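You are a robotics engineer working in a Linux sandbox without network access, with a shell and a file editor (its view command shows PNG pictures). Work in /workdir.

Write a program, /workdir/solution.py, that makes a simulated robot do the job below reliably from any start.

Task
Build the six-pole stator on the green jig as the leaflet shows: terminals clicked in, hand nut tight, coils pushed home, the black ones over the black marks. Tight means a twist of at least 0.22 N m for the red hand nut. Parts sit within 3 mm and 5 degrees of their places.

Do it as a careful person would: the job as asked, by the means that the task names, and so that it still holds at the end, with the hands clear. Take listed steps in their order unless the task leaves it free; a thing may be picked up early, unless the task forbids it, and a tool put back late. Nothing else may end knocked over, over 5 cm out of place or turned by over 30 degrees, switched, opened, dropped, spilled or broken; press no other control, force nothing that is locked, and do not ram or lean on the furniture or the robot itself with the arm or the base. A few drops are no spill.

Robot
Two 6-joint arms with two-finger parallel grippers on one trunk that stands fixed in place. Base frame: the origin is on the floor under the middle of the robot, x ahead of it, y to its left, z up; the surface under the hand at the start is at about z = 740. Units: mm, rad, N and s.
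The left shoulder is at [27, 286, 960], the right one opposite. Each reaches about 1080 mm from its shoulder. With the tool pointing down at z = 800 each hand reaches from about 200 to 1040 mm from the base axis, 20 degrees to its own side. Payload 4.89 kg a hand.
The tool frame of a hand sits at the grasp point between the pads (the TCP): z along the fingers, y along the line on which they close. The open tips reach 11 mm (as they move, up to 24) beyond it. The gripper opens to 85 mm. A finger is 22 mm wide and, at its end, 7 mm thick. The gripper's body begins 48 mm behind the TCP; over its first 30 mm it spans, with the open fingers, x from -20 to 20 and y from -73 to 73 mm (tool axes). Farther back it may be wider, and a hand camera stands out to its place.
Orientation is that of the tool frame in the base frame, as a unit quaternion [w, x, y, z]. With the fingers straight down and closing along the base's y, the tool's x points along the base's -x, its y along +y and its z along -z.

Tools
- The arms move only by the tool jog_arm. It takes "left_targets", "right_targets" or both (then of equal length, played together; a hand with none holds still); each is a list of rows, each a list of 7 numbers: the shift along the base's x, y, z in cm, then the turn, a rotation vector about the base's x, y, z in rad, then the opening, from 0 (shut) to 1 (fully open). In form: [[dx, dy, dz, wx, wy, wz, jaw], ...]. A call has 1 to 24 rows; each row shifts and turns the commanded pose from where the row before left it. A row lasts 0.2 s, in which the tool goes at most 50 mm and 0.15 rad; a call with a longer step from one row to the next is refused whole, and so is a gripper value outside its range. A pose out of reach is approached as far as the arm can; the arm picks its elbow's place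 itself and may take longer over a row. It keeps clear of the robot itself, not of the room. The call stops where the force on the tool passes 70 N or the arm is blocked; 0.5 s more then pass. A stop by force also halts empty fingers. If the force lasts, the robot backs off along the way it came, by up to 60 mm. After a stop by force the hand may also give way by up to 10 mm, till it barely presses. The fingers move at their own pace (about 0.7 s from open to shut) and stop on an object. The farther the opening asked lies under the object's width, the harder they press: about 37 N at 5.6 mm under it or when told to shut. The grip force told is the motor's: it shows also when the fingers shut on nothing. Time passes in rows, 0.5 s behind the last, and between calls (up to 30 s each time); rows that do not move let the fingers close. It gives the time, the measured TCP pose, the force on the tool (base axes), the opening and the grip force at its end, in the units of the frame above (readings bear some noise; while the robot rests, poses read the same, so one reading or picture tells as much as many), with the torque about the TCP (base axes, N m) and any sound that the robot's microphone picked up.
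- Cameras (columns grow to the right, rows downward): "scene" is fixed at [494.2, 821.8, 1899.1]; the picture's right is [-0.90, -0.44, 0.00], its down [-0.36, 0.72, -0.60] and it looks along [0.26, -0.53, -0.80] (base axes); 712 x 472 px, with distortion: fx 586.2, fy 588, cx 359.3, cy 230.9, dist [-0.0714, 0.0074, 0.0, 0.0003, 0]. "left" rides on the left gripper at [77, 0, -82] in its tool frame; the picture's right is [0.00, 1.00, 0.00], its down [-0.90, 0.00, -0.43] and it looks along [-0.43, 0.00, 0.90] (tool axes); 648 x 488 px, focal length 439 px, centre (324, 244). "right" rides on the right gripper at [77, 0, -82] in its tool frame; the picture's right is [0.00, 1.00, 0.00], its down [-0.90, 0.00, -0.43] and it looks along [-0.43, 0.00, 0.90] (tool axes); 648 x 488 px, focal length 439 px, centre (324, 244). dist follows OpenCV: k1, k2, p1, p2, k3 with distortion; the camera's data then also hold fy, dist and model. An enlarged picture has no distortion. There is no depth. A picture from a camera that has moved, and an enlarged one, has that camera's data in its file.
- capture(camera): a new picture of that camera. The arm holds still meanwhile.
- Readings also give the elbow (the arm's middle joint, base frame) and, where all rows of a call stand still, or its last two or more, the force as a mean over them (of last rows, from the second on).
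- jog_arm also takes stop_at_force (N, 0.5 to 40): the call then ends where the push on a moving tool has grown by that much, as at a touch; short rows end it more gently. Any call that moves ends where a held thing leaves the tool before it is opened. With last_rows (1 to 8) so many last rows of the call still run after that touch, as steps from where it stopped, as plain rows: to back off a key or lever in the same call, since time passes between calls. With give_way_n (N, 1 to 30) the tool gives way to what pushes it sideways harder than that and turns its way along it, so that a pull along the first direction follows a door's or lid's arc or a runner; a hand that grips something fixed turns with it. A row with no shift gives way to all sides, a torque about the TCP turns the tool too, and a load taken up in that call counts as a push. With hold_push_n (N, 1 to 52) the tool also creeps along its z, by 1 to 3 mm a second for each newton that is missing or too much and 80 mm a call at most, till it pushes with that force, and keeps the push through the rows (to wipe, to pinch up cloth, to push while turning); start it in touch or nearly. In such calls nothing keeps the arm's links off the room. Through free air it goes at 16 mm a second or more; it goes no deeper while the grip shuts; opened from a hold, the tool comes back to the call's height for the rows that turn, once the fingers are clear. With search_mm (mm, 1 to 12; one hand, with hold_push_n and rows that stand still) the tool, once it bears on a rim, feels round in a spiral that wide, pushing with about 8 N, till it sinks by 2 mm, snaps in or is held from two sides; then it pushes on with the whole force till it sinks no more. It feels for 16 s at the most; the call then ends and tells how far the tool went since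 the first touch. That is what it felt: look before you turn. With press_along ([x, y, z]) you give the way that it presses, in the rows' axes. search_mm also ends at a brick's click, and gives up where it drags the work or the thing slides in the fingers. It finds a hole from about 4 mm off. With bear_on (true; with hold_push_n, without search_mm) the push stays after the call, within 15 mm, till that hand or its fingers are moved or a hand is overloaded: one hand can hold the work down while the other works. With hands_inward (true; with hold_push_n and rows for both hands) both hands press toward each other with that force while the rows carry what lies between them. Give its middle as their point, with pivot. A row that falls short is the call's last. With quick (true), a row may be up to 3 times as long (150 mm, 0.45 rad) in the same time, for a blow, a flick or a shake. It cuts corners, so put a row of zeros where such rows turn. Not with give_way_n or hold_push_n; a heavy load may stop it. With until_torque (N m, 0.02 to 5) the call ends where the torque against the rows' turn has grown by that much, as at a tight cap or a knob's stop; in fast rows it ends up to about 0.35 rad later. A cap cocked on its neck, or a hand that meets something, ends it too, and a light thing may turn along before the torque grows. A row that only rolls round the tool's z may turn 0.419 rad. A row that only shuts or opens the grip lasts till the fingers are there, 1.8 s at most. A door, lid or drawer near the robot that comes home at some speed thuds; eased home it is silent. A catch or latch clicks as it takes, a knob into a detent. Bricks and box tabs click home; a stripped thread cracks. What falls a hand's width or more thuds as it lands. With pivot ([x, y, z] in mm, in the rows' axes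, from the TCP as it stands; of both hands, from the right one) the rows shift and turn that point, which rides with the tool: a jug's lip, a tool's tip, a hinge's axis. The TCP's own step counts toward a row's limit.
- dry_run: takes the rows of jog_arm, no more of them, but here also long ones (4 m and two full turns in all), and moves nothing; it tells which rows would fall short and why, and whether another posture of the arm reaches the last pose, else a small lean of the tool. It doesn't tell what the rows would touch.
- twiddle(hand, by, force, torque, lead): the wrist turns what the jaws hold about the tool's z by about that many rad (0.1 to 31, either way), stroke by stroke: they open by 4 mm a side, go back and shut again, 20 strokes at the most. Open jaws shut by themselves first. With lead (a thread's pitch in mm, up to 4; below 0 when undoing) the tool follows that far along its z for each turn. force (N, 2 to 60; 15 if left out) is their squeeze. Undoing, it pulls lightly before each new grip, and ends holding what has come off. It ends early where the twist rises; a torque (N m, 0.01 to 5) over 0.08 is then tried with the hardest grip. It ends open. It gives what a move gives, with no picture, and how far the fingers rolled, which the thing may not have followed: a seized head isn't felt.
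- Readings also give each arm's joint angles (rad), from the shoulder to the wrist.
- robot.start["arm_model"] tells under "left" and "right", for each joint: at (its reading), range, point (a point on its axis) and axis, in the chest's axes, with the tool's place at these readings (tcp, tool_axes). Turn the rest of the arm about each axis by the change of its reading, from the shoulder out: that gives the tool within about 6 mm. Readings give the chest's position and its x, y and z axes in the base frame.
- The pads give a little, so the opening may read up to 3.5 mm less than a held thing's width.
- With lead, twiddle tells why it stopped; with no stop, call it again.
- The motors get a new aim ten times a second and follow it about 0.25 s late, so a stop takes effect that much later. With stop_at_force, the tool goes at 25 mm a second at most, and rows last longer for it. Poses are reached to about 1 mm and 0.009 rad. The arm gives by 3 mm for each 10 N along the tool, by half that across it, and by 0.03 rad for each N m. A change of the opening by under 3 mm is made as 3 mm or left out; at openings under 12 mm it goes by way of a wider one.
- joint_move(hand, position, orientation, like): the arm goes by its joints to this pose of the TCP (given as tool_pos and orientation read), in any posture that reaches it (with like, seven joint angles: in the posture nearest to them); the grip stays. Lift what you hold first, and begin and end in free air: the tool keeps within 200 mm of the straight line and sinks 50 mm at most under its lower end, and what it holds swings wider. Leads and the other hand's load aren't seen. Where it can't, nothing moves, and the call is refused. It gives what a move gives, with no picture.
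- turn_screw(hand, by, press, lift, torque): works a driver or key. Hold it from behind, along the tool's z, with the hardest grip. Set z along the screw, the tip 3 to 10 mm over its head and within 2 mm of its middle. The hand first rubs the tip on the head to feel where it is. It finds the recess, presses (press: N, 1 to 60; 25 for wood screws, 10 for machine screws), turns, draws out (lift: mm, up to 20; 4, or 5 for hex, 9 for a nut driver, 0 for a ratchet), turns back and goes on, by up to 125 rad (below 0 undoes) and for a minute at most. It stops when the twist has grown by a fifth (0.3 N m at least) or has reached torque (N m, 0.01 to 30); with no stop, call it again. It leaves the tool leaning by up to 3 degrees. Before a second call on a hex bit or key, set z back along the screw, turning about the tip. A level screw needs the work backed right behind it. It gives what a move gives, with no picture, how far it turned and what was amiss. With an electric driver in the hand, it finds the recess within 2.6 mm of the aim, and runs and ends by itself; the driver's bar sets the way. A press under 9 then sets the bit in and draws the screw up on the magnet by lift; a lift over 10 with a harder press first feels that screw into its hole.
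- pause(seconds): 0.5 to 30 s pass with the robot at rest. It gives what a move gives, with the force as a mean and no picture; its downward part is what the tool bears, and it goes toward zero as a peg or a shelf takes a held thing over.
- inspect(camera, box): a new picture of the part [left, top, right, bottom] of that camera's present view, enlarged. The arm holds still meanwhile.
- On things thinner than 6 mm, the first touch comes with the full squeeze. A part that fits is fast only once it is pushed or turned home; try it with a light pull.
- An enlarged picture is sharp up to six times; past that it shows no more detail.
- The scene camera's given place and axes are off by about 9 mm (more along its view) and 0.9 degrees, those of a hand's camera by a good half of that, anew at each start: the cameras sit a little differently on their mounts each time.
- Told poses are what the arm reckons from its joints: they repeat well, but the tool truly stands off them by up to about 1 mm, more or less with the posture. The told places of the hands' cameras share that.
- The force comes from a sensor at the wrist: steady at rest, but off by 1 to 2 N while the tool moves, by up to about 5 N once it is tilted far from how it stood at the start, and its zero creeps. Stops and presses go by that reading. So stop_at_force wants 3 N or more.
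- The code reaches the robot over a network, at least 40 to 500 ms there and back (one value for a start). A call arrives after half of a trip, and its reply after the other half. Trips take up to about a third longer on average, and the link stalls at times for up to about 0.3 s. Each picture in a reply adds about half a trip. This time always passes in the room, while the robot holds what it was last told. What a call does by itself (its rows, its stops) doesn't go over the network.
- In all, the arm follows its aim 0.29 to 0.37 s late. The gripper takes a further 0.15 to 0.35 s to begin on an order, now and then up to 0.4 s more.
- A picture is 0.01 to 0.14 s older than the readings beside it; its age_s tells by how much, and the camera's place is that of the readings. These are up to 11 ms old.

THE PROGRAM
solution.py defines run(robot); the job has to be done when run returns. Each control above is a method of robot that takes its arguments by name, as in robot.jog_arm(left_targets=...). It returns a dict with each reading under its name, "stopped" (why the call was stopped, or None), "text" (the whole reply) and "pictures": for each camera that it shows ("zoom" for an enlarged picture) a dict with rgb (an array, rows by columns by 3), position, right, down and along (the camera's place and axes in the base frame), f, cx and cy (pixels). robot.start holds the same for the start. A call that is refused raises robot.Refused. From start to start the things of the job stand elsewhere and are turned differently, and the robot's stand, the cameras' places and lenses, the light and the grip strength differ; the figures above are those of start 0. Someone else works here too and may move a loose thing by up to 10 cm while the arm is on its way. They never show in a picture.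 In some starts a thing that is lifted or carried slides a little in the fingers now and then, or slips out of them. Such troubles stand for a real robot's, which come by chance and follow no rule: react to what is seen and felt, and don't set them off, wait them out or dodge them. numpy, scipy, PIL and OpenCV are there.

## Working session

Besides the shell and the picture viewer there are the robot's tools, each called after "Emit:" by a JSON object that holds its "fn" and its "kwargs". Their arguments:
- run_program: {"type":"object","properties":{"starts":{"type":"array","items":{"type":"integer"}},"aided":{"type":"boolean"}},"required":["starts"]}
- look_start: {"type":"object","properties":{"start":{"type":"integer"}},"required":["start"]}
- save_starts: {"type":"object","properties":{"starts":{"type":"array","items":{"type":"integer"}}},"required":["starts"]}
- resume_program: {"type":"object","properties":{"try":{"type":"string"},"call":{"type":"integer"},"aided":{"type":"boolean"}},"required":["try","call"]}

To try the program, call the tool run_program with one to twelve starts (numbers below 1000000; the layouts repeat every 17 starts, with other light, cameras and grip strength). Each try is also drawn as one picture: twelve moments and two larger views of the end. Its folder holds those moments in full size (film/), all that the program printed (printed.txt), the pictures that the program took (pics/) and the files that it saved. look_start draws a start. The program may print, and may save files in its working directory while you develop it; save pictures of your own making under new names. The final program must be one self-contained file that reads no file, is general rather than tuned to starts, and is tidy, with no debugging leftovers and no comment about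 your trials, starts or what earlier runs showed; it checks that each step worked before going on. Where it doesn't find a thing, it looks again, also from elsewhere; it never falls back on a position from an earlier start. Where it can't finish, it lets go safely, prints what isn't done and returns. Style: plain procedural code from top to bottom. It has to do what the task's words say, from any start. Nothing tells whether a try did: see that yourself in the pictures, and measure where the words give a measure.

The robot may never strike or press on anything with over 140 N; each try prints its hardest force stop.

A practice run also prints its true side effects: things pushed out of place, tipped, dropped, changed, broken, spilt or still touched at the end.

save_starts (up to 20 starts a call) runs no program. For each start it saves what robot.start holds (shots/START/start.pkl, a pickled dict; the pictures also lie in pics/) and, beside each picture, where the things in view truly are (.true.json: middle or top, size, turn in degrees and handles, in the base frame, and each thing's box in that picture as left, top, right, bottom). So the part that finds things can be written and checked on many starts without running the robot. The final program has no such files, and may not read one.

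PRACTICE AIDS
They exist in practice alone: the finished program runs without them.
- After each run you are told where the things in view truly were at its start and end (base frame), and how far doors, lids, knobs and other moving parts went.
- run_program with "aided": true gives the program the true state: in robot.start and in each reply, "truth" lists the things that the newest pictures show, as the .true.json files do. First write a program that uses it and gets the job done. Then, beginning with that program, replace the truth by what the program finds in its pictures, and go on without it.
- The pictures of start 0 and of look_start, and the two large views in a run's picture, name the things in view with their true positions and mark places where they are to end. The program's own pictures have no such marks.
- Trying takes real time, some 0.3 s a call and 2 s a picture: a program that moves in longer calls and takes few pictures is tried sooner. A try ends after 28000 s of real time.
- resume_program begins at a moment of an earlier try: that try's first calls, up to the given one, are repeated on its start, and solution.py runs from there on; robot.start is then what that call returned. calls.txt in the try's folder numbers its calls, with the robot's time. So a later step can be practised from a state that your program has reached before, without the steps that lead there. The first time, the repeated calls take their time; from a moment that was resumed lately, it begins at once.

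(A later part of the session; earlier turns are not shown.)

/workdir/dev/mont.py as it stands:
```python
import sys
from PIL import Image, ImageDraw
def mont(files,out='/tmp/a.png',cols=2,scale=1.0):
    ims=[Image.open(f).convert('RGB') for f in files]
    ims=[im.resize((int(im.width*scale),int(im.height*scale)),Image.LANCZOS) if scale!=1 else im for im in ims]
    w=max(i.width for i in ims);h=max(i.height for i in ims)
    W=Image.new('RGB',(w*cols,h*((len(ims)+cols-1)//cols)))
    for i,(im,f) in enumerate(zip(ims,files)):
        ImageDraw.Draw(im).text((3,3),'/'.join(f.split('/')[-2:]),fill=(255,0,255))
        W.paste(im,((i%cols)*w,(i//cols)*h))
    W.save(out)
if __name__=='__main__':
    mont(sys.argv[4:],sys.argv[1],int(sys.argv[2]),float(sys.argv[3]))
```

```bash
cd /workdir; cat src/f_find.py
```

```text
# ----------------------------------------------------------------------------
# Finding the fixtures and the loose parts. A part is a dict of kind and pose.
# ----------------------------------------------------------------------------

# How far to either side of the jig this job's things are looked for, and the spots about it that are looked at first.
WORKPLACE = 670.0
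OVERVIEW = [(x * side, y) for y, side in ((300, 1), (70, -1), (-150, 1), (-370, -1)) for x in (-125, 125)]


def middle_of(part):
    return place(part["T"], MIDDLES[part["kind"]])


def beside_jig(x, y):
    """The point of the table that lies this far from the jig's middle."""
    return np.r_[cell["jig"][:2, 3] + (x, y), cell["table"]]


def jig_slabs():
    return moved_slabs(JIG["slabs"], cell["jig"])


def add_fixture(shape, T):
    cell["fixtures"] += moved_slabs(shape["slabs"], T)


def top_of(piece):
    return place(inverse(piece["back"]), piece["high"])[2]


def ground_under(point):
    """The point of the table, or of a low fixture on it, that lies under this one."""
    tops = [top_of(piece) for piece in cell["fixtures"]
            if outline_distance(piece, *place(piece["back"], point)[:2]) < 0]
    return np.r_[point[:2], max([cell["table"]] + [top for top in tops if top < cell["table"] + PEDESTAL_HEIGHT + 1])]


def covered(view, slabs, point, margin=1.0):
    """Whether the line of sight through the point, down to the table, meets one of the slabs."""
    end = point_at(view, project(view, point)[0], cell["table"])
    return hidden(slabs, end[None], eye_of(view), margin)[0]


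def find_wall(views):
    """Adds the wall where, going ahead from the jig, the table's colour gives way to its dull green."""
    points = np.mgrid[150:600:5, -600:600:20, 0:1].reshape(3, -1).T + beside_jig(0, 0)
    votes = np.zeros(len(points))
    for view in views:
        pixels = project(view, points)[0]
        shown = in_frame(view, pixels) & ~hidden(cell["fixtures"] + view["fingers"], points, eye_of(view), 10)
        red, green, blue = table_relative(view)[tuple(pixels[shown].astype(int).T[::-1])].T
        votes[shown] += np.where((green > 1.08 * red) & (green < 0.75), 1, -1)
    behind = np.cumsum(votes[::-1])[::-1]
    if behind.max() > 50:
        add_fixture(WALL, pose(np.r_[points[behind.argmax(), 0], cell["jig"][1, 3], cell["table"]]))


def find_fixtures(views):
    """Adds the jig, the leaflet, the racks and the wall to the things to keep clear of."""
    add_fixture(JIG, cell["jig"])
    level, flat = pose((0, 0, cell["table"])), (8, 8, 0.5, 0.001, 0.001, 0.05)
    leaflets = []
    for view in views:
        red, green, blue = table_relative(view).transpose(2, 0, 1)
        for point, area in blobs(view, (green > 1.35 * red) & (green > 1.1 * blue), cell["table"] + 44):
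            if 600 < area < 5000 and not covered(view, cell["fixtures"], point):
                facing = shifted(level, point * [1, 1, 0]) @ spin(math.atan2(point[1], point[0]))
                guesses = [facing @ spin(a * DEG) @ pose((-22, y, 0)) for a in range(-36, 37, 4) for y in (121, -40)]
                leaflets += seek(view, LEAFLET, guesses, 30, 2.5)[:1]
    leaflets.sort(key=lambda result: -result[0])
    T, share = best_of(fit(views, LEAFLET, T, flat, (8, 5, 3, 2), most=200) for _, T in leaflets[:4])
    if share > 0.35:
        add_fixture(LEAFLET, T)
    racks = [(score, T, view) for view in views
             for score, T in sweep(view, RACK, [level @ spin(a * DEG) for a in range(0, 180, 10)], 3.0, 2)[:6]]
    for _, T, view in sorted(racks, key=lambda result: -result[0])[:14]:
        if not covered(view, cell["fixtures"], T[:3, 3]):
            T, share = fit(views, RACK, T, flat, (4, 3, 2, 1.2), cell["fixtures"], most=200)
            if share > 0.45:
                add_fixture(RACK, T)
    find_wall(views)


def rest_poses(kind, at, step):
    return [resting(kind, up, a * DEG, at) for up, period in RESTS[kind] for a in np.arange(0, max(period, 1), step)]


def colour_patches(view):
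    """For each coloured kind, its pixels and the least and most area that it shows."""
    red, green, blue = table_relative(view).transpose(2, 0, 1)
    hue = (green - blue) / np.maximum(red - blue, 1e-3)
    warm = (red > 1.35 * blue) & (red > 0.2) & (red > green)
    grey = cv2.resize(green, None, fx=0.25, fy=0.25, interpolation=cv2.INTER_AREA)
    around = cv2.resize(cv2.medianBlur(np.clip(100 * grey, 0, 255).astype(np.uint8), 25), green.shape[::-1]) / 100
    copper = warm & (hue > 0.26) & (hue < 0.52)
    return [("plate", warm & (hue > 0.1) & (hue < 0.36) & (red < 2.5 * blue), 600, 2200),
            ("nut", warm & (hue < 0.14), 300, 1600),
            ("copper coil", copper & (red > 2.7 * blue), 70, 900),
            ("black coil", (green < 0.5 * around) & (red < 1.2 * blue) & (green < 1.15 * blue), 130, 1100),
            ("terminal", warm & (hue > 0.52) & (hue < 0.85) & (red > 1.5 * blue), 50, 230),
            ("rivet", copper, 45, 200)]


def coil_kind(view, T):
    """Tells a coil's kind by the colour of its winding; None if that doesn't show."""
    spots = np.array([(x, 12.7 * y + 6 * z * s, 13.9 * z + 6 * y * s) for x in (-5, 0, 5) for s in (-1, 0, 1)
                      for y, z in ((1, 0), (-1, 0), (0, 1), (0, -1))])
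    pixels = project(view, place(T, spots))[0]
    shown = in_frame(view, pixels) & ~hidden(slabs_of([dict(kind="black coil", T=T)]) + view["fingers"],
                                             place(T, spots), eye_of(view))
    red, green, blue = table_relative(view)[tuple(np.round(pixels[shown]).astype(int).T[::-1])].T
    if np.sum(red > 1.8 * blue) > max(2, 0.3 * len(red)):
        return "copper coil"
    return "black coil" if np.sum((green < 0.6) & (red < 1.3 * blue)) > max(3, 0.6 * len(red)) else None


def parts_in(view, kinds, rigour=1.0):
    """The loose parts of these kinds that a whole view shows, roughly placed. With less rigour, poor fits count too."""
    found = []
    cover = [piece for piece in cell["fixtures"] if top_of(piece) > cell["table"] + 25] + slabs_of(cell["built"])
    cover += moved_slabs(MARKS, cell["jig"])

    def is_free(point, margin=1.0):
        return (abs(point[1] - cell["jig"][1, 3]) < WORKPLACE and in_frame(view, project(view, point)[0], 12)
                and not covered(view, cover + view["fingers"], point, margin))

    def weigh(kind, guesses, least):
        spread, reach = (3, 3, 0.5, 0.01, 0.01, 0.1), (SIZES[kind] / 10 + 0.5, 1.5, 1.0)
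        T, share = best_of(fit([view], SHAPES[kind], T, spread, reach, cover, most=200) for T in guesses)
        kind = coil_kind(view, T) if share > rigour * least and "coil" in kind else kind
        if share > rigour * least and kind:
            found.append(dict(kind=kind, T=T, share=share))
            cover.extend(slabs_of(found[-1:]))

    def sweep_for(kind, up, height, grain, least):
        yaws = range(0, 60, 6) if kind == "pack" else range(0, 1 if up is Z else 180, 10)
        guesses = [resting(kind, up, a * DEG, (cell["table"] + height) * Z) for a in yaws]
        for score, T in sweep(view, SHAPES[kind], guesses, grain, 4)[:12]:
            if score > 0.1 and is_free(place(T, MIDDLES[kind]), 15):
                weigh(kind, [T], least)

    for part in cell["parts"]:
        if is_free(middle_of(part)):
            weigh(part["kind"], [part["T"]], 0.75)
    for height in (PEDESTAL_HEIGHT, 0) if "pack" in kinds else ():
        sweep_for("pack", Z, height, 3.0, 0.6)
    for kind, mask, least, most in colour_patches(view):
        for point, area in blobs(view, mask, cell["table"] + 14):
            if kind in kinds and least < area < most and is_free(point, 15 if kind == "plate" else 1):
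                levels = [np.r_[point[:2], cell["table"] + height] for height in (PEDESTAL_HEIGHT, 0)]
                span, grain = 0.5 * SIZES[kind] + 8, max(0.9, SIZES[kind] / 16)
                guesses = [T for at in (levels if kind == "plate" else [ground_under(point)])
                           for _, T in seek(view, SHAPES[kind], rest_poses(kind, at, 15), span, grain)[:3]]
                weigh(kind, guesses, 0.68 if kind == "black coil" else 0.55)
    for up in (Z, X) if "collar" in kinds else ():
        sweep_for("collar", up, 0, 1.5, 0.5 if up is Z else 0.65)
    return found


def overlap(a, b):
    if math.dist(middle_of(a)[:2], middle_of(b)[:2]) < max(9, 0.55 * SIZES[a["kind"]], 0.55 * SIZES[b["kind"]]):
        return True
    return clearance(slabs_of([a]), place(b["T"], POINTS[b["kind"]][::5]), 1.0) < -2.0


def merit(part):
    """A large shape that fits is surer than a small one."""
    return part["share"] + 0.2 * math.log(SIZES[part["kind"]])


def notice(view, kinds):
    """Enters what the view shows in the list of loose parts, and comes to doubt what it should show but doesn't."""
    seen = parts_in(view, kinds)
    for part in list(seen):
        rivals = [old for old in cell["parts"] if overlap(old, part)]
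        if all(merit(part) > merit(old) - 0.15 * (old["kind"] == part["kind"]) for old in rivals):
            forget(*rivals)
            cell["parts"].append(part)
        seen += [old for old in rivals if old["kind"] == part["kind"]]
    for old in list(cell["parts"]):
        if not any(old is part for part in seen) and in_plain_sight(view, middle_of(old), SIZES[old["kind"]]):
            old["share"] -= 0.2
            if old["share"] < 0.35:
                forget(old)


def in_plain_sight(view, point, size):
    pixel, depth = project(view, point)
    return (depth < 450 and in_frame(view, pixel, 20 + size * view["f"] / depth)
            and not covered(view, view["fingers"], point, 10))


def forget(*parts):
    cell["parts"] = [part for part in cell["parts"] if not any(part is gone for gone in parts)]


def survey():
    """Looks over the table about the jig and lists the fixtures and the loose parts."""
    views = [view_from_above(beside_jig(*spot)) for spot in OVERVIEW]
    views = [view for view in views if view]
    find_fixtures(views)
    while views:
        notice(views.pop(0), SHAPES)
    for part in cell["parts"]:
        if part["kind"] in ("pack", "plate"):
            add_fixture(PEDESTAL, pose(np.r_[part["T"][:2, 3], cell["table"]]))


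# ----------------------------------------------------------------------------
# Close looks.
# ----------------------------------------------------------------------------

def keyed(views, kind, T):
    """Of the turns that look alike, the one that has the keyway where the views show it."""
    if kind not in ("pack", "plate"):
        return T
    top = pose((0, 0, POINTS[kind][:, 2].max()))
    turns = [T @ spin(a * DEG) for a in range(0, 360, RESTS[kind][0][1])]
    return max(turns, key=lambda P: fit(views, KEYWAY, P @ top, [0.05] * 3 + [0.001] * 3, (0.3,))[1])


def work_slabs():
    return jig_slabs() + slabs_of(cell["built"])


def cover_slabs():
    """What may hide a loose part: the work and the loose parts that are fairly sure."""
    return work_slabs() + slabs_of([part for part in cell["parts"] if part["share"] > 0.7])


def plausible(kind, T):
    """Whether the part, at this pose, stays out of the table and the work; a terminal's pin may be stuck in them."""
    points, work = POINTS[kind][::3], work_slabs()
    points = place(T, points[points[:, 2] >= 5] if kind == "terminal" else points)
    depth = -clearance(work, points, 1.0)
    return (points[:, 2].min() > cell["table"] - 4 and depth < 2.5
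            and (depth < 0 or share_inside(work, place(T, BODIES[kind])) < 0.35))


def in_sight(part, eye):
    """The share of the part that the work doesn't hide from this eye."""
    points = POINTS[part["kind"]][::len(POINTS[part["kind"]]) // 100]
    return 1 - hidden(work_slabs(), place(part["T"], points) + Z, eye).mean()


def viewpoints(part, first=None):
    """Hands and poses from which the part shows well, best first; given a first one, those that add another side."""
    point, options = middle_of(part), []
    usual = "left" if part["kind"] != "terminal" and reachable("left", pose(point, DOWN), 0.96) else nearer_hand(point)
    for hand in first[:1] if first else HANDS:
        for lean in (0.0, 0.45):
            for swing in (0.0, 0.6, -0.6, 1.3, -1.3, 2.0, -2.0, 2.7, -2.7):
                T = viewing_pose(hand, point, 235, 0.0, lean, swing * (1 if hand == "left" else -1))
                if T is None:
                    continue
                eye = camera_pose(hand, T)[:3, 3]
                worth = in_sight(part, eye) - 0.05 * abs(swing) - 0.1 * lean - 0.2 * (hand != usual)
                if first:
                    worth += 2 * min(0.53, np.linalg.norm(unit(eye - point) - unit(camera_pose(*first)[:3, 3] - point)))
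                options.append((worth, hand, T))
    return [option[1:] for option in sorted(options, key=lambda option: -option[0])]


def go_to_view(part, first=None):
    """Takes a hand to a good viewpoint. Returns that, or None if it gets to none."""
    return next((option for option in viewpoints(part, first)[:3] if travel(*option, FULL_OPENING)), None)


def any_poses(kind, middle):
    """Poses about a middle for all ways in which the part can lie, propped up or not."""
    most = {"pack": 56, "plate": 60, "nut": 180, "rivet": 180, "terminal": 180}.get(kind, 90)
    step = {"pack": 8, "plate": 10}.get(kind, 15)
    period = 1 if kind in ("rivet", "terminal", "collar") else RESTS[kind][0][1]
    turns = [turn(tilt * DEG * heading(toward)) @ turn(yaw * DEG * Z) for tilt in range(0, most + 1, step)
             for toward in np.linspace(0, 2 * math.pi, 1 + round(300 / step * math.sin(tilt * DEG)), endpoint=False)
             for yaw in range(0, period, 6 if kind == "pack" else 15)]
    return [pose(middle - R @ MIDDLES[kind], R) for R in turns]


def triangulated(views, kind, T, cover):
    """Fits the pose to the first view, slides it along the line of sight to where the second shows it, and fits both.

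    The two cameras' told places disagree a little, so the second is shifted to agree with the first.
    """
    shape, reach = SHAPES[kind], (1.2, 0.7, 0.4, 0.3)
    sight = turn_between(Z, unit(place(T, MIDDLES[kind]) - eye_of(views[0])))
    T, share = fit(views[:1], shape, T, (2, 2, SIZES[kind] / 15, 0.07, 0.07, 0.1), (1.8, *reach), cover, sight, 300)
    if len(views) < 2 or share < 0.4:
        return T, share
    first, second = [unit(place(T, MIDDLES[kind]) - eye_of(view)) for view in views]
    across = unit(np.cross(first, second))
    axes = np.array([first, across, np.cross(first, across)]).T
    guesses = [P for P in (shifted(T, first * along) for along in range(-22, 23)) if plausible(kind, P)]
    guesses = [shifted(P, across * aside) for P in guesses for aside in (-1, 0, 1)]
    for _, P in seek(views[1], shape, guesses, 0.4, 0.6, cover, axes[:, 2])[:1] if guesses else ():
        P = fit(views[1:], shape, P, (3, 1, 0.01, 0.003, 0.003, 0.003), reach, cover, axes, 300)[0]
        aside = across * ((P - T)[:3, 3] @ across)
        agreed = dict(views[1], T=shifted(views[1]["T"], -aside))
        return fit([views[0], agreed], shape, shifted(P, -aside), (2, 2, 2, 0.1, 0.1, 0.1), reach, cover)
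    return T, 0.0


def pose_in(views, kind, guesses, cover, tries):
    """The pose near one of the guesses that best fits the views, and how well. The first guess is always tried."""
    results = seek(views[0], SHAPES[kind], guesses, 9, SIZES[kind] / 25, cover)
    fits = [triangulated(views, kind, T, cover) for T in guesses[:1] + [T for _, T in results[:tries]]]
    return best_of((T, share) for T, share in fits if plausible(kind, T))


def settled(kind, T):
    """The pose made to rest on the ground if it nearly does, and how much higher the part was seen."""
    middle = place(T, MIDDLES[kind])
    if kind in ("rivet", "terminal", "collar"):
        T = T @ spin(math.atan2(T[2, 1], T[2, 0]))
    for up, _ in RESTS[kind]:
        if T[2, :3] @ up > math.cos(4 * DEG):
            R = turn_between(T[:3, :3] @ up, Z) @ T[:3, :3]
            T = pose(middle - R @ MIDDLES[kind], R)
    rise = place(T, POINTS[kind])[:, 2].min() - ground_under(middle)[2]
    return (shifted(T, -rise * Z), rise) if -4.0 < rise < 2.0 else (T, 0.0)


def examine(part):
    """Looks at a part from two sides. Returns it with its true pose, or None if it isn't there."""
    kind, point, guesses = part["kind"], middle_of(part), [part["T"]]
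    first = go_to_view(part)
    if first is None:
        forget(part)
        return None
    notice(look(first[0]), SHAPES)
    near = [old for old in cell["parts"] if old["kind"] == kind and math.dist(middle_of(old), point) < 30]
    part = min(near, key=lambda old: math.dist(middle_of(old), point), default=part)
    forget(part)
    point = middle_of(part)
    views = [look(first[0], point, SIZES[kind] + 10)]
    if go_to_view(part, first):
        views.append(look(first[0], point, SIZES[kind] + 10))
    floor = np.r_[point[:2], place(part["T"], POINTS[kind])[:, 2].min()]
    guesses += [part["T"]] + rest_poses(kind, floor, 4 if kind == "pack" else 10)
    T, share = pose_in(views, kind, guesses, cover_slabs(), 4)
    for farther in (0, 12, -12) if kind in ("pack", "plate") else (0,):
        if share < 0.72:
            guesses = any_poses(kind, point + farther * unit(point - eye_of(views[0])))
            T, share = best_of([(T, share), pose_in(views, kind, guesses, cover_slabs(), 14)])
    if share < 0.55:
        return None
    T, rise = settled(kind, keyed(views, kind, T))
    part = dict(kind="coil" in kind and coil_kind(views[0], T) or kind, T=T, rise=rise, share=1.0)
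    forget(*[old for old in cell["parts"] if old["share"] < 0.8 and overlap(old, part)])
    cell["parts"].append(part)
    return part if part["kind"] == kind else None


# ----------------------------------------------------------------------------
# Finding a part that has fallen on or by the work, by comparing three views
# with those that were taken from the same places after the last step.
# ----------------------------------------------------------------------------

def views_of_work():
    """A view, or None, from each of three sides."""
    poses = [viewing_pose("left", cell["jig"][:3, 3], 280, roll) for roll in (-2.1, 0.0, 2.1)]
    return [look("left") if T is not None and travel("left", T, FULL_OPENING) else None for T in poses]


def change_map(view, earlier):
    """For each pixel, from -1 to 1, how surely it has changed since the earlier view; shadows count little."""
    size = view["rgb"].shape[1::-1]
    here = np.float32(rectangle(0.2, 0.8, 0.2, 0.8) * size)
    there = np.float32(project(earlier, [point_at(view, pixel, cell["table"] + 25) for pixel in here])[0])
    warp = cv2.getPerspectiveTransform(there, here)
    old = cv2.warpPerspective(smooth_image(earlier), warp, size, borderMode=cv2.BORDER_REPLICATE)
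    old, new = np.log(old + 10), np.log(smooth_image(view) + 10)
    old += np.median(new[::5, ::5] - old[::5, ::5], axis=(0, 1))
    change = new - np.clip(new, cv2.erode(old, None), cv2.dilate(old, None))
    light = change.mean(2)
    return np.clip(np.ptp(change, axis=2) / 0.07 + np.maximum(light / 0.12, -light / 0.25) - 1, -1, 1)


def cells_of(chart, points):
    """Flat indices of the chart's cells that the points fall into, and their depths."""
    pixels, depth = project(chart, points)
    rows, columns = chart["change"].shape
    row, column = np.clip(pixels[..., 1], 0, rows - 1).astype(int), np.clip(pixels[..., 0], 0, columns - 1).astype(int)
    return row * columns + column, depth


def shown_cells(chart, points):
    """The cell that shows each point; the blank first one for those that are hidden."""
    cells, depth = cells_of(chart, points)
    return cells * ((depth < chart["depth"][cells] + 0.5) & (points[..., 2] > cell["table"] - 1))


def change_chart(view, earlier, kind, grain):
    """The change map in cells of this grain, with a blank rim, and how far off the work is in each cell.

    A part hardly shows against a built one of its own kind, so no change there tells nothing.
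    """
    scale = seek_scale(view, cell["jig"][:3, 3], grain)
    change = np.pad(cv2.resize(change_map(view, earlier), None, fx=scale, fy=scale, interpolation=cv2.INTER_AREA), 1)
    chart = dict(T=view["T"], f=view["f"] * scale, centre=(view["centre"] + 0.5) * scale + 1, change=change)
    rays = (np.argwhere(np.ones(change.shape))[:, ::-1] + 0.5 - chart["centre"]) / chart["f"]
    far_points = place(view["T"], 300 * np.c_[rays, np.ones(len(rays))])
    chart["depth"] = np.where(hidden(view["fingers"], far_points, eye_of(view), 1.5), 0.0, 1e4)
    np.minimum.at(chart["depth"], *cells_of(chart, body_points(work_slabs(), 0.7 * grain)))
    for part in cell["built"]:
        if part["kind"] == kind:
            cells = shown_cells(chart, body_points(slabs_of([part]), 0.7 * grain))
            change.flat[cells] = np.maximum(change.flat[cells], 0)
    return chart


def changed_places(charts, size):
    """Up to three places about the jig where the charts agree that something of this size has come or gone."""
    steps = np.arange(-150, 150, 3.0)
    points = np.stack(np.meshgrid(steps, steps, np.arange(2, 100, 3.0)), -1) + beside_jig(0, 0)
    votes = np.array([chart["change"].flat[shown_cells(chart, points)] for chart in charts])
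    weight = gaussian_filter(np.maximum(votes.sum(0), 0) ** 3 * (votes.min(0) > -0.5), size / 6, mode="constant")
    places = []
    while len(places) < 3 and weight.max() > 0.02:
        places.append(points.reshape(-1, 3)[weight.argmax()])
        weight[np.linalg.norm((points - places[-1]) * (1, 1, 0.5), axis=-1) < 1.2 * size + 10] = 0
    return places


def outline_scores(charts, kind, turns, middles):
    """For each turn and middle, how much more changed than unchanged area the part covers in the charts."""
    points = (BODIES[kind] - MIDDLES[kind]) @ turns.transpose(0, 2, 1) + middles[:, None]
    total = 0
    for chart in charts:
        cells = np.sort(shown_cells(chart, points), axis=1)
        total = total + (chart["change"].flat[cells] * (np.diff(cells, prepend=0) > 0)).sum(1)
    return total


def poses_by_outline(charts, kind, middle):
    """Poses near a middle at which the part best covers what has changed, as (score, pose), best first."""
    chance, size, batches = np.random.default_rng(0), SIZES[kind], round(0.4 * SIZES[kind])
    turns = np.resize([T[:3, :3] for T in any_poses(kind, middle)], (batches, 500, 3, 3))
    middles = middle + chance.normal(size=(batches, 500, 3)) * (1 + size / 8) * (1, 1, 2)
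    scores = np.concatenate([outline_scores(charts, kind, *batch) for batch in zip(turns, middles)])
    results = []
    for k in np.argsort(-scores)[:24]:
        R, point = turns.reshape(-1, 3, 3)[k], middles.reshape(-1, 3)[k]
        for spread in np.geomspace(1, 0.12, 10):
            steps = chance.normal(size=(24, 6)) * np.linspace(0, spread, 24)[:, None]
            near = Rotation.from_rotvec(steps[:, :3] * 4 / size).as_matrix() @ R, point + steps[:, 3:] * (2 + size / 8)
            score = outline_scores(charts, kind, *near)
            R, point = near[0][score.argmax()], near[1][score.argmax()]
        results.append((score.max(), pose(point - R @ MIDDLES[kind], R)))
    return sorted(results, key=lambda result: -result[0])


def poses_by_edges(views, kind, middle):
    """The poses about a middle, ranked by how well their edges show in all of the views."""
    totals = {T[:3, :3].tobytes(): [0.0, T] for T in any_poses(kind, middle)}
    for view in views:
        for score, T in seek(view, SHAPES[kind], [T for _, T in totals.values()], 3 + SIZES[kind] / 10,
                             max(0.8, SIZES[kind] / 18), work_slabs()):
            totals[T[:3, :3].tobytes()][0] += score
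    return [T for _, T in sorted(totals.values(), key=lambda result: -result[0])]


def stray_at(views, charts, kind, middle):
    """The pose near a changed place that best fits both outline and edges, and how well."""
    def refined(guesses):
        for T in guesses:
            T, share = fit(views, SHAPES[kind], T, (3, 3, 3, 0.15, 0.15, 0.15), (3.5, 2.5, 1.8, 1.2, 0.8, 0.6),
                           work_slabs(), most=300)
            score = outline_scores(charts, kind, T[None, :3, :3], place(T, MIDDLES[kind])[None])[0]
            yield T, share * np.clip(score / max(outlines[0][0], 40), 0, 1) * (1 if plausible(kind, T) else 0.5)

    outlines = poses_by_outline(charts, kind, middle)
    by_edges = poses_by_edges(views, kind, place(outlines[0][1], MIDDLES[kind]))
    best = best_of(refined([T for _, T in outlines[:6]] + by_edges[:10]))
    return best_of([best, *refined([shifted(best[0], rise * Z) for rise in (-6, -3, 0, 3, 6)])])


def strays_in(pairs, kind):
    """Likely poses, best first, of a part that shows in the views and not in the earlier ones paired with them."""
    charts = [change_chart(view, earlier, kind, 1.3 * SPACINGS[kind]) for view, earlier in pairs]
    views = [view for view, _ in pairs]
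    fits = [stray_at(views, charts, kind, middle) for middle in changed_places(charts, SIZES[kind])]
    return [T for T, worth in sorted(fits, key=lambda result: -result[1]) if worth > 0.2]


def stray_on_work(kind):
    """Looks for a part that lies, in whatever way, on or by the work. Returns it, or None."""
    pairs = [(view, earlier) for view, earlier in zip(views_of_work(), cell["record"]) if view and earlier]
    for T in strays_in(pairs, kind) if pairs else ():
        part = examine(dict(kind=kind, T=T))
        if part:
            return part
    return None


# ----------------------------------------------------------------------------
# Searching for a part that was moved, dropped or overlooked.
# ----------------------------------------------------------------------------

def vantage_points(lead):
    """Point, distance, lean and swing of the views to take in search of a part: about a lead, or all over the table."""
    if lead is not None:
        lead = np.r_[lead[:2], cell["table"]]
        return ([(lead, 330, 0.0, 0.0), (lead, 280, 0.5, 0.7), (lead, 280, 0.5, -0.7)]
                + [(lead + 140 * way, 330, 0.0, 0.0) for way in headings(45, 90)])
    return ([(beside_jig(x, y), 390, 0.0, 0.0) for x, y in OVERVIEW]
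            + [(beside_jig(x * side, y), 300, 0.3, 0.5 * side) for y, side in zip(range(470, -600, -170), [1, -1] * 4)
               for x in (-260, -90, 80, 250)])


def hunches(view, kind):
    """What may be a part of this kind that leans on something, and so fits no resting pose well."""
    found = [part for part in parts_in(view, [kind], 0.45) if part["kind"] == kind]
    found = [part for part in found if not any(overlap(old, part) for old in cell["parts"] if old["share"] > 0.7)]
    return sorted(found, key=lambda part: -part["share"])[:2]


def search(kind, lead=None):
    """Looks until it has found a further part of this kind. Returns it, or None."""
    known = [middle_of(part) for part in cell["parts"] if part["kind"] == kind]
    by_jig = lead is not None and math.dist(lead[:2], cell["jig"][:2, 3]) < 130
    doubtful = []
    for count, vantage in enumerate(vantage_points(lead)):
        part = stray_on_work(kind) if count == (0 if by_jig else 3) else None
        if part:
            return part
        view = view_from_above(*vantage)
        if view:
            notice(view, SHAPES)
            doubtful += hunches(view, kind)
        candidates = sorted((part for part in cell["parts"] if part["kind"] == kind), key=lambda part: -part["share"])
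        if count % 4 == 2:
            candidates, doubtful = candidates + sorted(doubtful, key=lambda part: -part["share"])[:3], []
        for part in candidates:
            if all(math.dist(middle_of(part), old) > 12 for old in known):
                known.append(middle_of(part))
                part = examine(part)
                if part:
                    return part
    return None


def find_part(kind):
    """The next part of this kind, looked at closely; one that has gone astray comes first. None if there is none."""
    lead, cell["lead"] = cell["lead"], None
    part = None if lead is None else search(kind, lead) or search(kind)
    for _ in range(8):
        known = [part for part in cell["parts"] if part["kind"] == kind]
        if part or not known:
            break
        part = examine(max(known, key=lambda part: part["share"]))
    return part or search(kind)
```

```bash
cd /workdir; ls runs/045_start84/ runs/045_start84/ov | head -30; head -30 runs/045_start84/trace.txt | cut -c1-200; cat dev/dbg.py | head -80
```

```text
runs/045_start84/:
calls.txt
film
film.png
held
ov
pics
pl
printed.txt
solution.py
st
stray
trace.txt

runs/045_start84/ov:
027.jpg
028.jpg
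030.jpg
031.jpg
032.jpg
037.jpg
038.jpg
040.jpg
041.jpg
042.jpg
047.jpg
048.jpg
054.jpg
055.jpg
057.jpg
> locate_jig t=0.0 call=0
< locate_jig True cpu10
> survey t=80.6 call=34
 fixture JIG [668.14  49.97 780.87] r[  0.    0.  -89.9]
 fixture LEAFLET [868.27  86.25 740.39] r[-0.   0.  -0.4]
 fixture RACK [828.01 134.72 740.43] r[ 0. -0. -0.]
 fixture RACK [ 772.32 -100.53  739.96] r[ 0.  -0.   0.1]
 fixture WALL [1093.14   49.97  740.87] r[0. 0. 0.]
 fixture PEDESTAL [667.94 379.72 740.87] r[0. 0. 0.]
 fixture PEDESTAL [786.71 294.58 740.87] r[0. 0. 0.]
 fixture PEDESTAL [637.33 234.61 740.87] r[0. 0. 0.]
 fixture PEDESTAL [ 702.66 -310.48  740.87] r[0. 0. 0.]
< survey None cpu18
known <pack [667.9 379.7 757.2] up[-0. -0.  1.] s0.95 rise0.00>
known <rivet [779.5 449.  752.9] up[0. 0. 1.] s0.87 rise0.00>
known <rivet [892.1 358.3 752.8] up[0. 0. 1.] s0.88 rise0.00>
known <pack [786.7 294.6 757.1] up[-0.  0.  1.] s0.86 rise0.00>
known <pack [637.3 234.6 757.1] up[-0.  0.  1.] s0.82 rise0.00>
known <rivet [533.  -41.9 752.8] up[ 0. -0.  1.] s0.86 rise0.00>
known <terminal [482.6  13.9 745.2] up[ 1.  0. -0.] s0.63 rise0.00>
known <black coil [670.5 -65.  755.4] up[-0.  0.  1.] s0.81 rise0.00>
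known <terminal [800.8  -6.8 745.3] up[1. 0. 0.] s0.69 rise0.00>
known <terminal [801.4  88.2 749.8] up[ 1. -0.  0.] s0.70 rise0.00>
known <copper coil [ 681.5 -158.7  755.3] up[ 0. -0.  1.] s0.93 rise0.00>
known <nut [ 611.5 -156.   751.3] up[ 0. -0.  1.] s0.76 rise0.00>
known <copper coil [ 479.8 -258.2  755.3] up[ 0. -0.  1.] s0.81 rise0.00>
known <copper coil [ 547.  -120.2  755.3] up[ 0. -0.  1.] s0.90 rise0.00>
known <plate [ 702.7 -310.5  757.9] up[ 0. -0.  1.] s0.79 rise0.00>
known <copper coil [ 611.7 -265.7  755.4] up[ 0. -0.  1.] s0.71 rise0.00>
> do_step <step pack [0. 0. 0.]> t=116.7 call=51


# ---- development logging (not part of the final program) ----
import pickle as _pk, time as _tm, sys as _sys, os as _os
from PIL import Image as _Im
np.set_printoptions(precision=2,suppress=True,linewidth=200)
_D=dict(depth=0,n=0,calls=0,log=None,last=None)
def _p(*a):
    if _D['log'] is None: _D['log']=open('trace.txt','w')
    print(' '*_D['depth']+' '.join(str(x) for x in a),file=_D['log'],flush=True)
def _ps(T):
    J=cell['jig'] if cell.get('jig') is not None else np.eye(4)
    return f"{T[:3,3].round(2)} r{(turn_of(T[:3,:3])/DEG).round(1)}"
def _s(x):
    if isinstance(x,np.ndarray) and x.shape==(4,4): return _ps(x)
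    if isinstance(x,np.ndarray) and x.size>6: return 'arr'
    if isinstance(x,dict) and 'grip' in x:
        T=x['T']@x['grip']['G']; G=x['grip']['G']
        return f"<{x.get('hand')} w{x['grip']['width']} o{x.get('opening')} c{x.get('cost',0):.1f} tilt{math.degrees(math.acos(min(1,-T[2,2]))):.0f} tool{T[:3,3].round()} G{G[:3,3].round(1)}>"
    if isinstance(x,dict) and 'seat' in x: return f"<step {x['kind']} {x['seat'][:3,3].round()}>"
    if isinstance(x,dict) and 'kind' in x: return f"<{x['kind']} {middle_of(x).round(1)} up{x['T'][2,:3].round(2)} s{x.get('share',0):.2f} rise{x.get('rise',0):.2f}>"
    if isinstance(x,dict) and 'rgb' in x: return f"view{x.get('id')}"
    if isinstance(x,(tuple,list)): return '('+', '.join(_s(y) for y in x[:4])+')'
    if isinstance(x,dict): return '{}'
    if isinstance(x,float): return f'{x:.2f}'
    return str(x)
def _trace(name,args=True):
    f=globals().get(name)
    if f is None: return
    def g(*a,**k):
        _p(f"> {name}",*([_s(x) for x in a] if args else []),f"t={cell['reply'].get('time_s')} call={_D['calls']}"); _D['depth']+=1; t=_tm.process_time()
        try: r=f(*a,**k)
        finally: _D['depth']-=1
        _p(f"< {name}",_s(r),f"cpu{_tm.process_time()-t:.0f}"); return r
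    globals()[name]=g
for _n in _os.environ.get('TR','locate_jig survey examine pick_up true_grip set_down hand_over line_up slide_in seated_gap screw_on twist press_home finish search do_step stray_on_work nudge undo_step square_stack').split(): _trace(_n)
for _n in 'best_move best_handover best_shift best_nudge'.split(): _trace(_n,False)
_look=look
def look(*a,**k):
    v=_look(*a,**k); v['id']=_D['n']; _D['n']+=1; v['call']=_D['calls']; return v
_fit=fit
def fit(views,shape,start,spread,*a,**k):
    T,share=_fit(views,shape,start,spread,*a,**k)
    who=_sys._getframe(1).f_code.co_qualname.split('.')[0]
    if who in('triangulated','pick_up','held_pose','hand_over','seat_in','seated_gap','keyed') or who.startswith('see_'):
        name=[n for n,s in SHAPES.items() if s is shape]; name=name[0] if name else 'jig' if shape is JIG else 'shape'
        if who!='keyed' and not(who=='triangulated' and len(views)==1):
            _p(f"fit[{who}] {name} v{views[-1].get('id')} share {share:.2f} moved {(T-start)[:3,3].round(2)} {(turn_of(T[:3,:3]@start[:3,:3].T)/DEG).round(1)}")
        cover=k.get('cover',a[1] if len(a)>1 else ())
        for v in views:
            best=v.setdefault('marks',{})
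            if share>best.get(name,(-1,))[0]:
                best[name]=(share,project(v,place(T,visible_edges(v,shape,T,cover)[0]))[0])
                im=np.ascontiguousarray(v['rgb']).copy()
                for i,(sh,px) in enumerate(best.values()):
                    for u,w in px: cv2.circle(im,(int(u*16),int(w*16)),10,[(255,0,255),(0,255,255),(0,255,0)][i%3],-1,cv2.LINE_AA,4)
                cv2.putText(im,f"v{v.get('id')} {who} "+' '.join(f'{n} {b[0]:.2f}' for n,b in best.items()),(4,16),0,.55,(255,255,0),2)
                _os.makedirs('ov',exist_ok=True); _Im.fromarray(im).save(f"ov/{v.get('id'):03d}.jpg",quality=85)
    return T,share
_run=run
def run(robot):
    for name in('jog_arm','twiddle','capture','inspect','pause','joint_move'):
        def w(f=getattr(robot,name),name=name,**k):
            try: r=f(**k)
            except robot.Refused as e: _p('! refused',name,str(e)[:200]); raise
            _D['calls']+=1
            if name in('capture','inspect'): return r
            h='left' if 'left_targets' in k or k.get('hand')=='left' else 'right'
            extra=[l for l in r['text'].split('\n') if not l.startswith(('time_s','left_','right_','chest','left joints','right joints'))]
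            opts={a:b for a,b in k.items() if 'targets' not in a}
            if opts or extra or r['stopped'] or (name=='jog_arm' and len(k[h+'_targets'])==1):
                _p(f"#{_D['calls']} {name} {h} {opts} pos{r[h+'_tool_pos']} F{r[h+'_contact_force']} M{r[h+'_wrist_torque']} open {r[h+'_opening']} g{r[h+'_gripper_force']} stop={r['stopped']}",' | '.join(extra))
            return r
        setattr(robot,name,w)
    _do=globals()['do_step']
    def do_step(step):
        _os.makedirs('st',exist_ok=True)
        strip=lambda L:[{k:v for k,v in p.items() if k!='seen'} for p in L]
        _pk.dump(dict(arms=arms,table=cell['table'],jig=cell['jig'],parts=strip(cell['parts']),built=strip(cell['built']),fix=_D.get('fix'),calls=_D['calls']),open(f"st/{len(cell['built']):02d}.pkl",'wb'))
        if not cell['built']:
```

```bash
cd /workdir; ls runs/045_start84/pics | grep png | head -30 | tr '\n' ' '; python3 dev/mont.py /tmp/m.png 2 1 $(ls runs/045_start84/pics/*.png | grep -v /000 | sed -n 22,23p)
```

```text
000_left.png 000_right.png 000_scene.png 004_left.png 008_zoom.png 010_zoom.png 013_zoom.png 015_zoom.png 018_zoom.png 020_zoom.png 023_zoom.png 029_zoom.png 031_zoom.png 034_zoom.png 036_zoom.png 039_zoom.png 041_zoom.png 044_zoom.png 047_left.png 049_left.png 052_left.png 054_left.png 058_right.png 061_right.png 063_right.png 066_right.png 071_left.png 074_left.png 077_left.png 079_left.png 
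```

View /tmp/m.png

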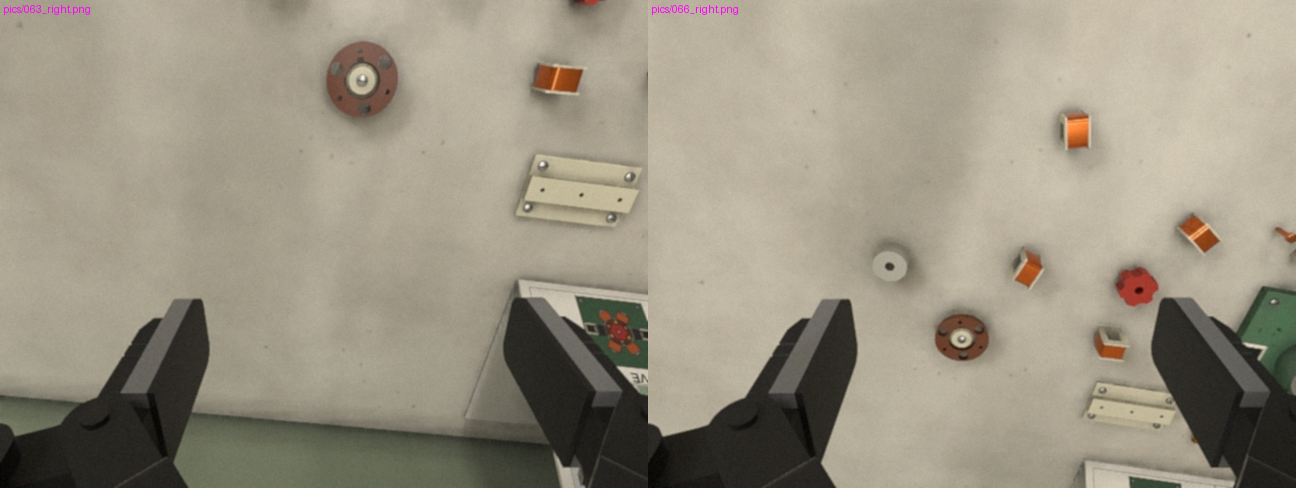

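```bash
cd /workdir; tail -12 dev/lg.py; grep -n "def sweep" -A28 src/c_fit.py; grep -n "COLLAR\|collar" src/b_parts.py
```

```text
    cell.update(parts=[dict(p,seen=None) for p in st['parts']],fixtures=[],built=st['built'],table=st['table'],jig=st['jig'],snapped=False,lead=None,failed=[],record=[])
    arms.update(st['arms'])
    for a in arms.values(): a.setdefault('hold',None)
    for n,T in st['fix']: add_fixture(globals()[n],T)
    for v in st.get('views',[]): v['fingers']=finger_slabs(v['tool'],85)
    return st
import json
def viewof(run,n,opening,st,hand="left"):
    f=[f for f in sorted(glob.glob(f'/workdir/runs/{run}/pics/*.png'),key=lambda f:int(f.split('/')[-1].split('_')[0])) if not f.split('/')[-1].startswith('000')][n]
    p=json.load(open(f[:-3]+'json')); axes=Rotation.from_matrix(np.array([p['right'],p['down'],p['along']]).T).as_matrix()
    tool=pose(np.array(p['position'])+arms[hand]['shift'],axes)@inverse(CAMERA_MOUNT)
    return dict(rgb=np.array(Image.open(f).convert('RGB')),f=p['f'],centre=np.array([p['cx'],p['cy']])-0.5,hand=hand,tool=tool,T=camera_pose(hand,tool),fingers=finger_slabs(tool,opening),id=n,file=f)
167:def sweep(view, shape, guesses, grain, peaks):
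168-    """Like seek, but over the whole view, which it redraws as seen from far above the shape's top."""
169-    top = place(guesses[0], shape["edges"][:, :3])[:, 2].max()
170-    middle = point_at(view, view["centre"], top)
171-    span = min(450.0, 0.9 * np.linalg.norm(middle - eye_of(view)))
172-    steps = np.arange(-span, span, grain)
173-    points = middle + np.dstack([*np.meshgrid(steps, -steps), np.zeros((len(steps), len(steps)))])
174-    pixels, depth = project(view, points)
175-    blurred = cv2.GaussianBlur(view["rgb"], (0, 0), 0.4 * grain * view["f"] / np.median(depth))
176-    redrawn = cv2.remap(blurred, pixels.astype(np.float32), None, cv2.INTER_LINEAR, borderMode=cv2.BORDER_REPLICATE)
177-    above = dict(rgb=redrawn, f=1e4 / grain, centre=np.full(2, span / grain),
178-                 T=pose(middle + 1e4 * Z, turn(math.pi * X)), fingers=[])
179-    return seek(above, shape, [shifted(T, np.r_[middle[:2], 0]) for T in guesses], span, grain, peaks=peaks)
8:PACK_HEIGHT, PLATE_HEIGHT, COLLAR_HEIGHT, NUT_HEIGHT = 4.6, 6.0, 20.0, 21.0
11:COLLAR_TOP = PLATE_TOP + COLLAR_HEIGHT
96:    "collar": prism(circle(16.0), 0, COLLAR_HEIGHT, [circle(4.75)], 0.7),
109:    "collar": [(Z, 0), (X, 180)],
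```

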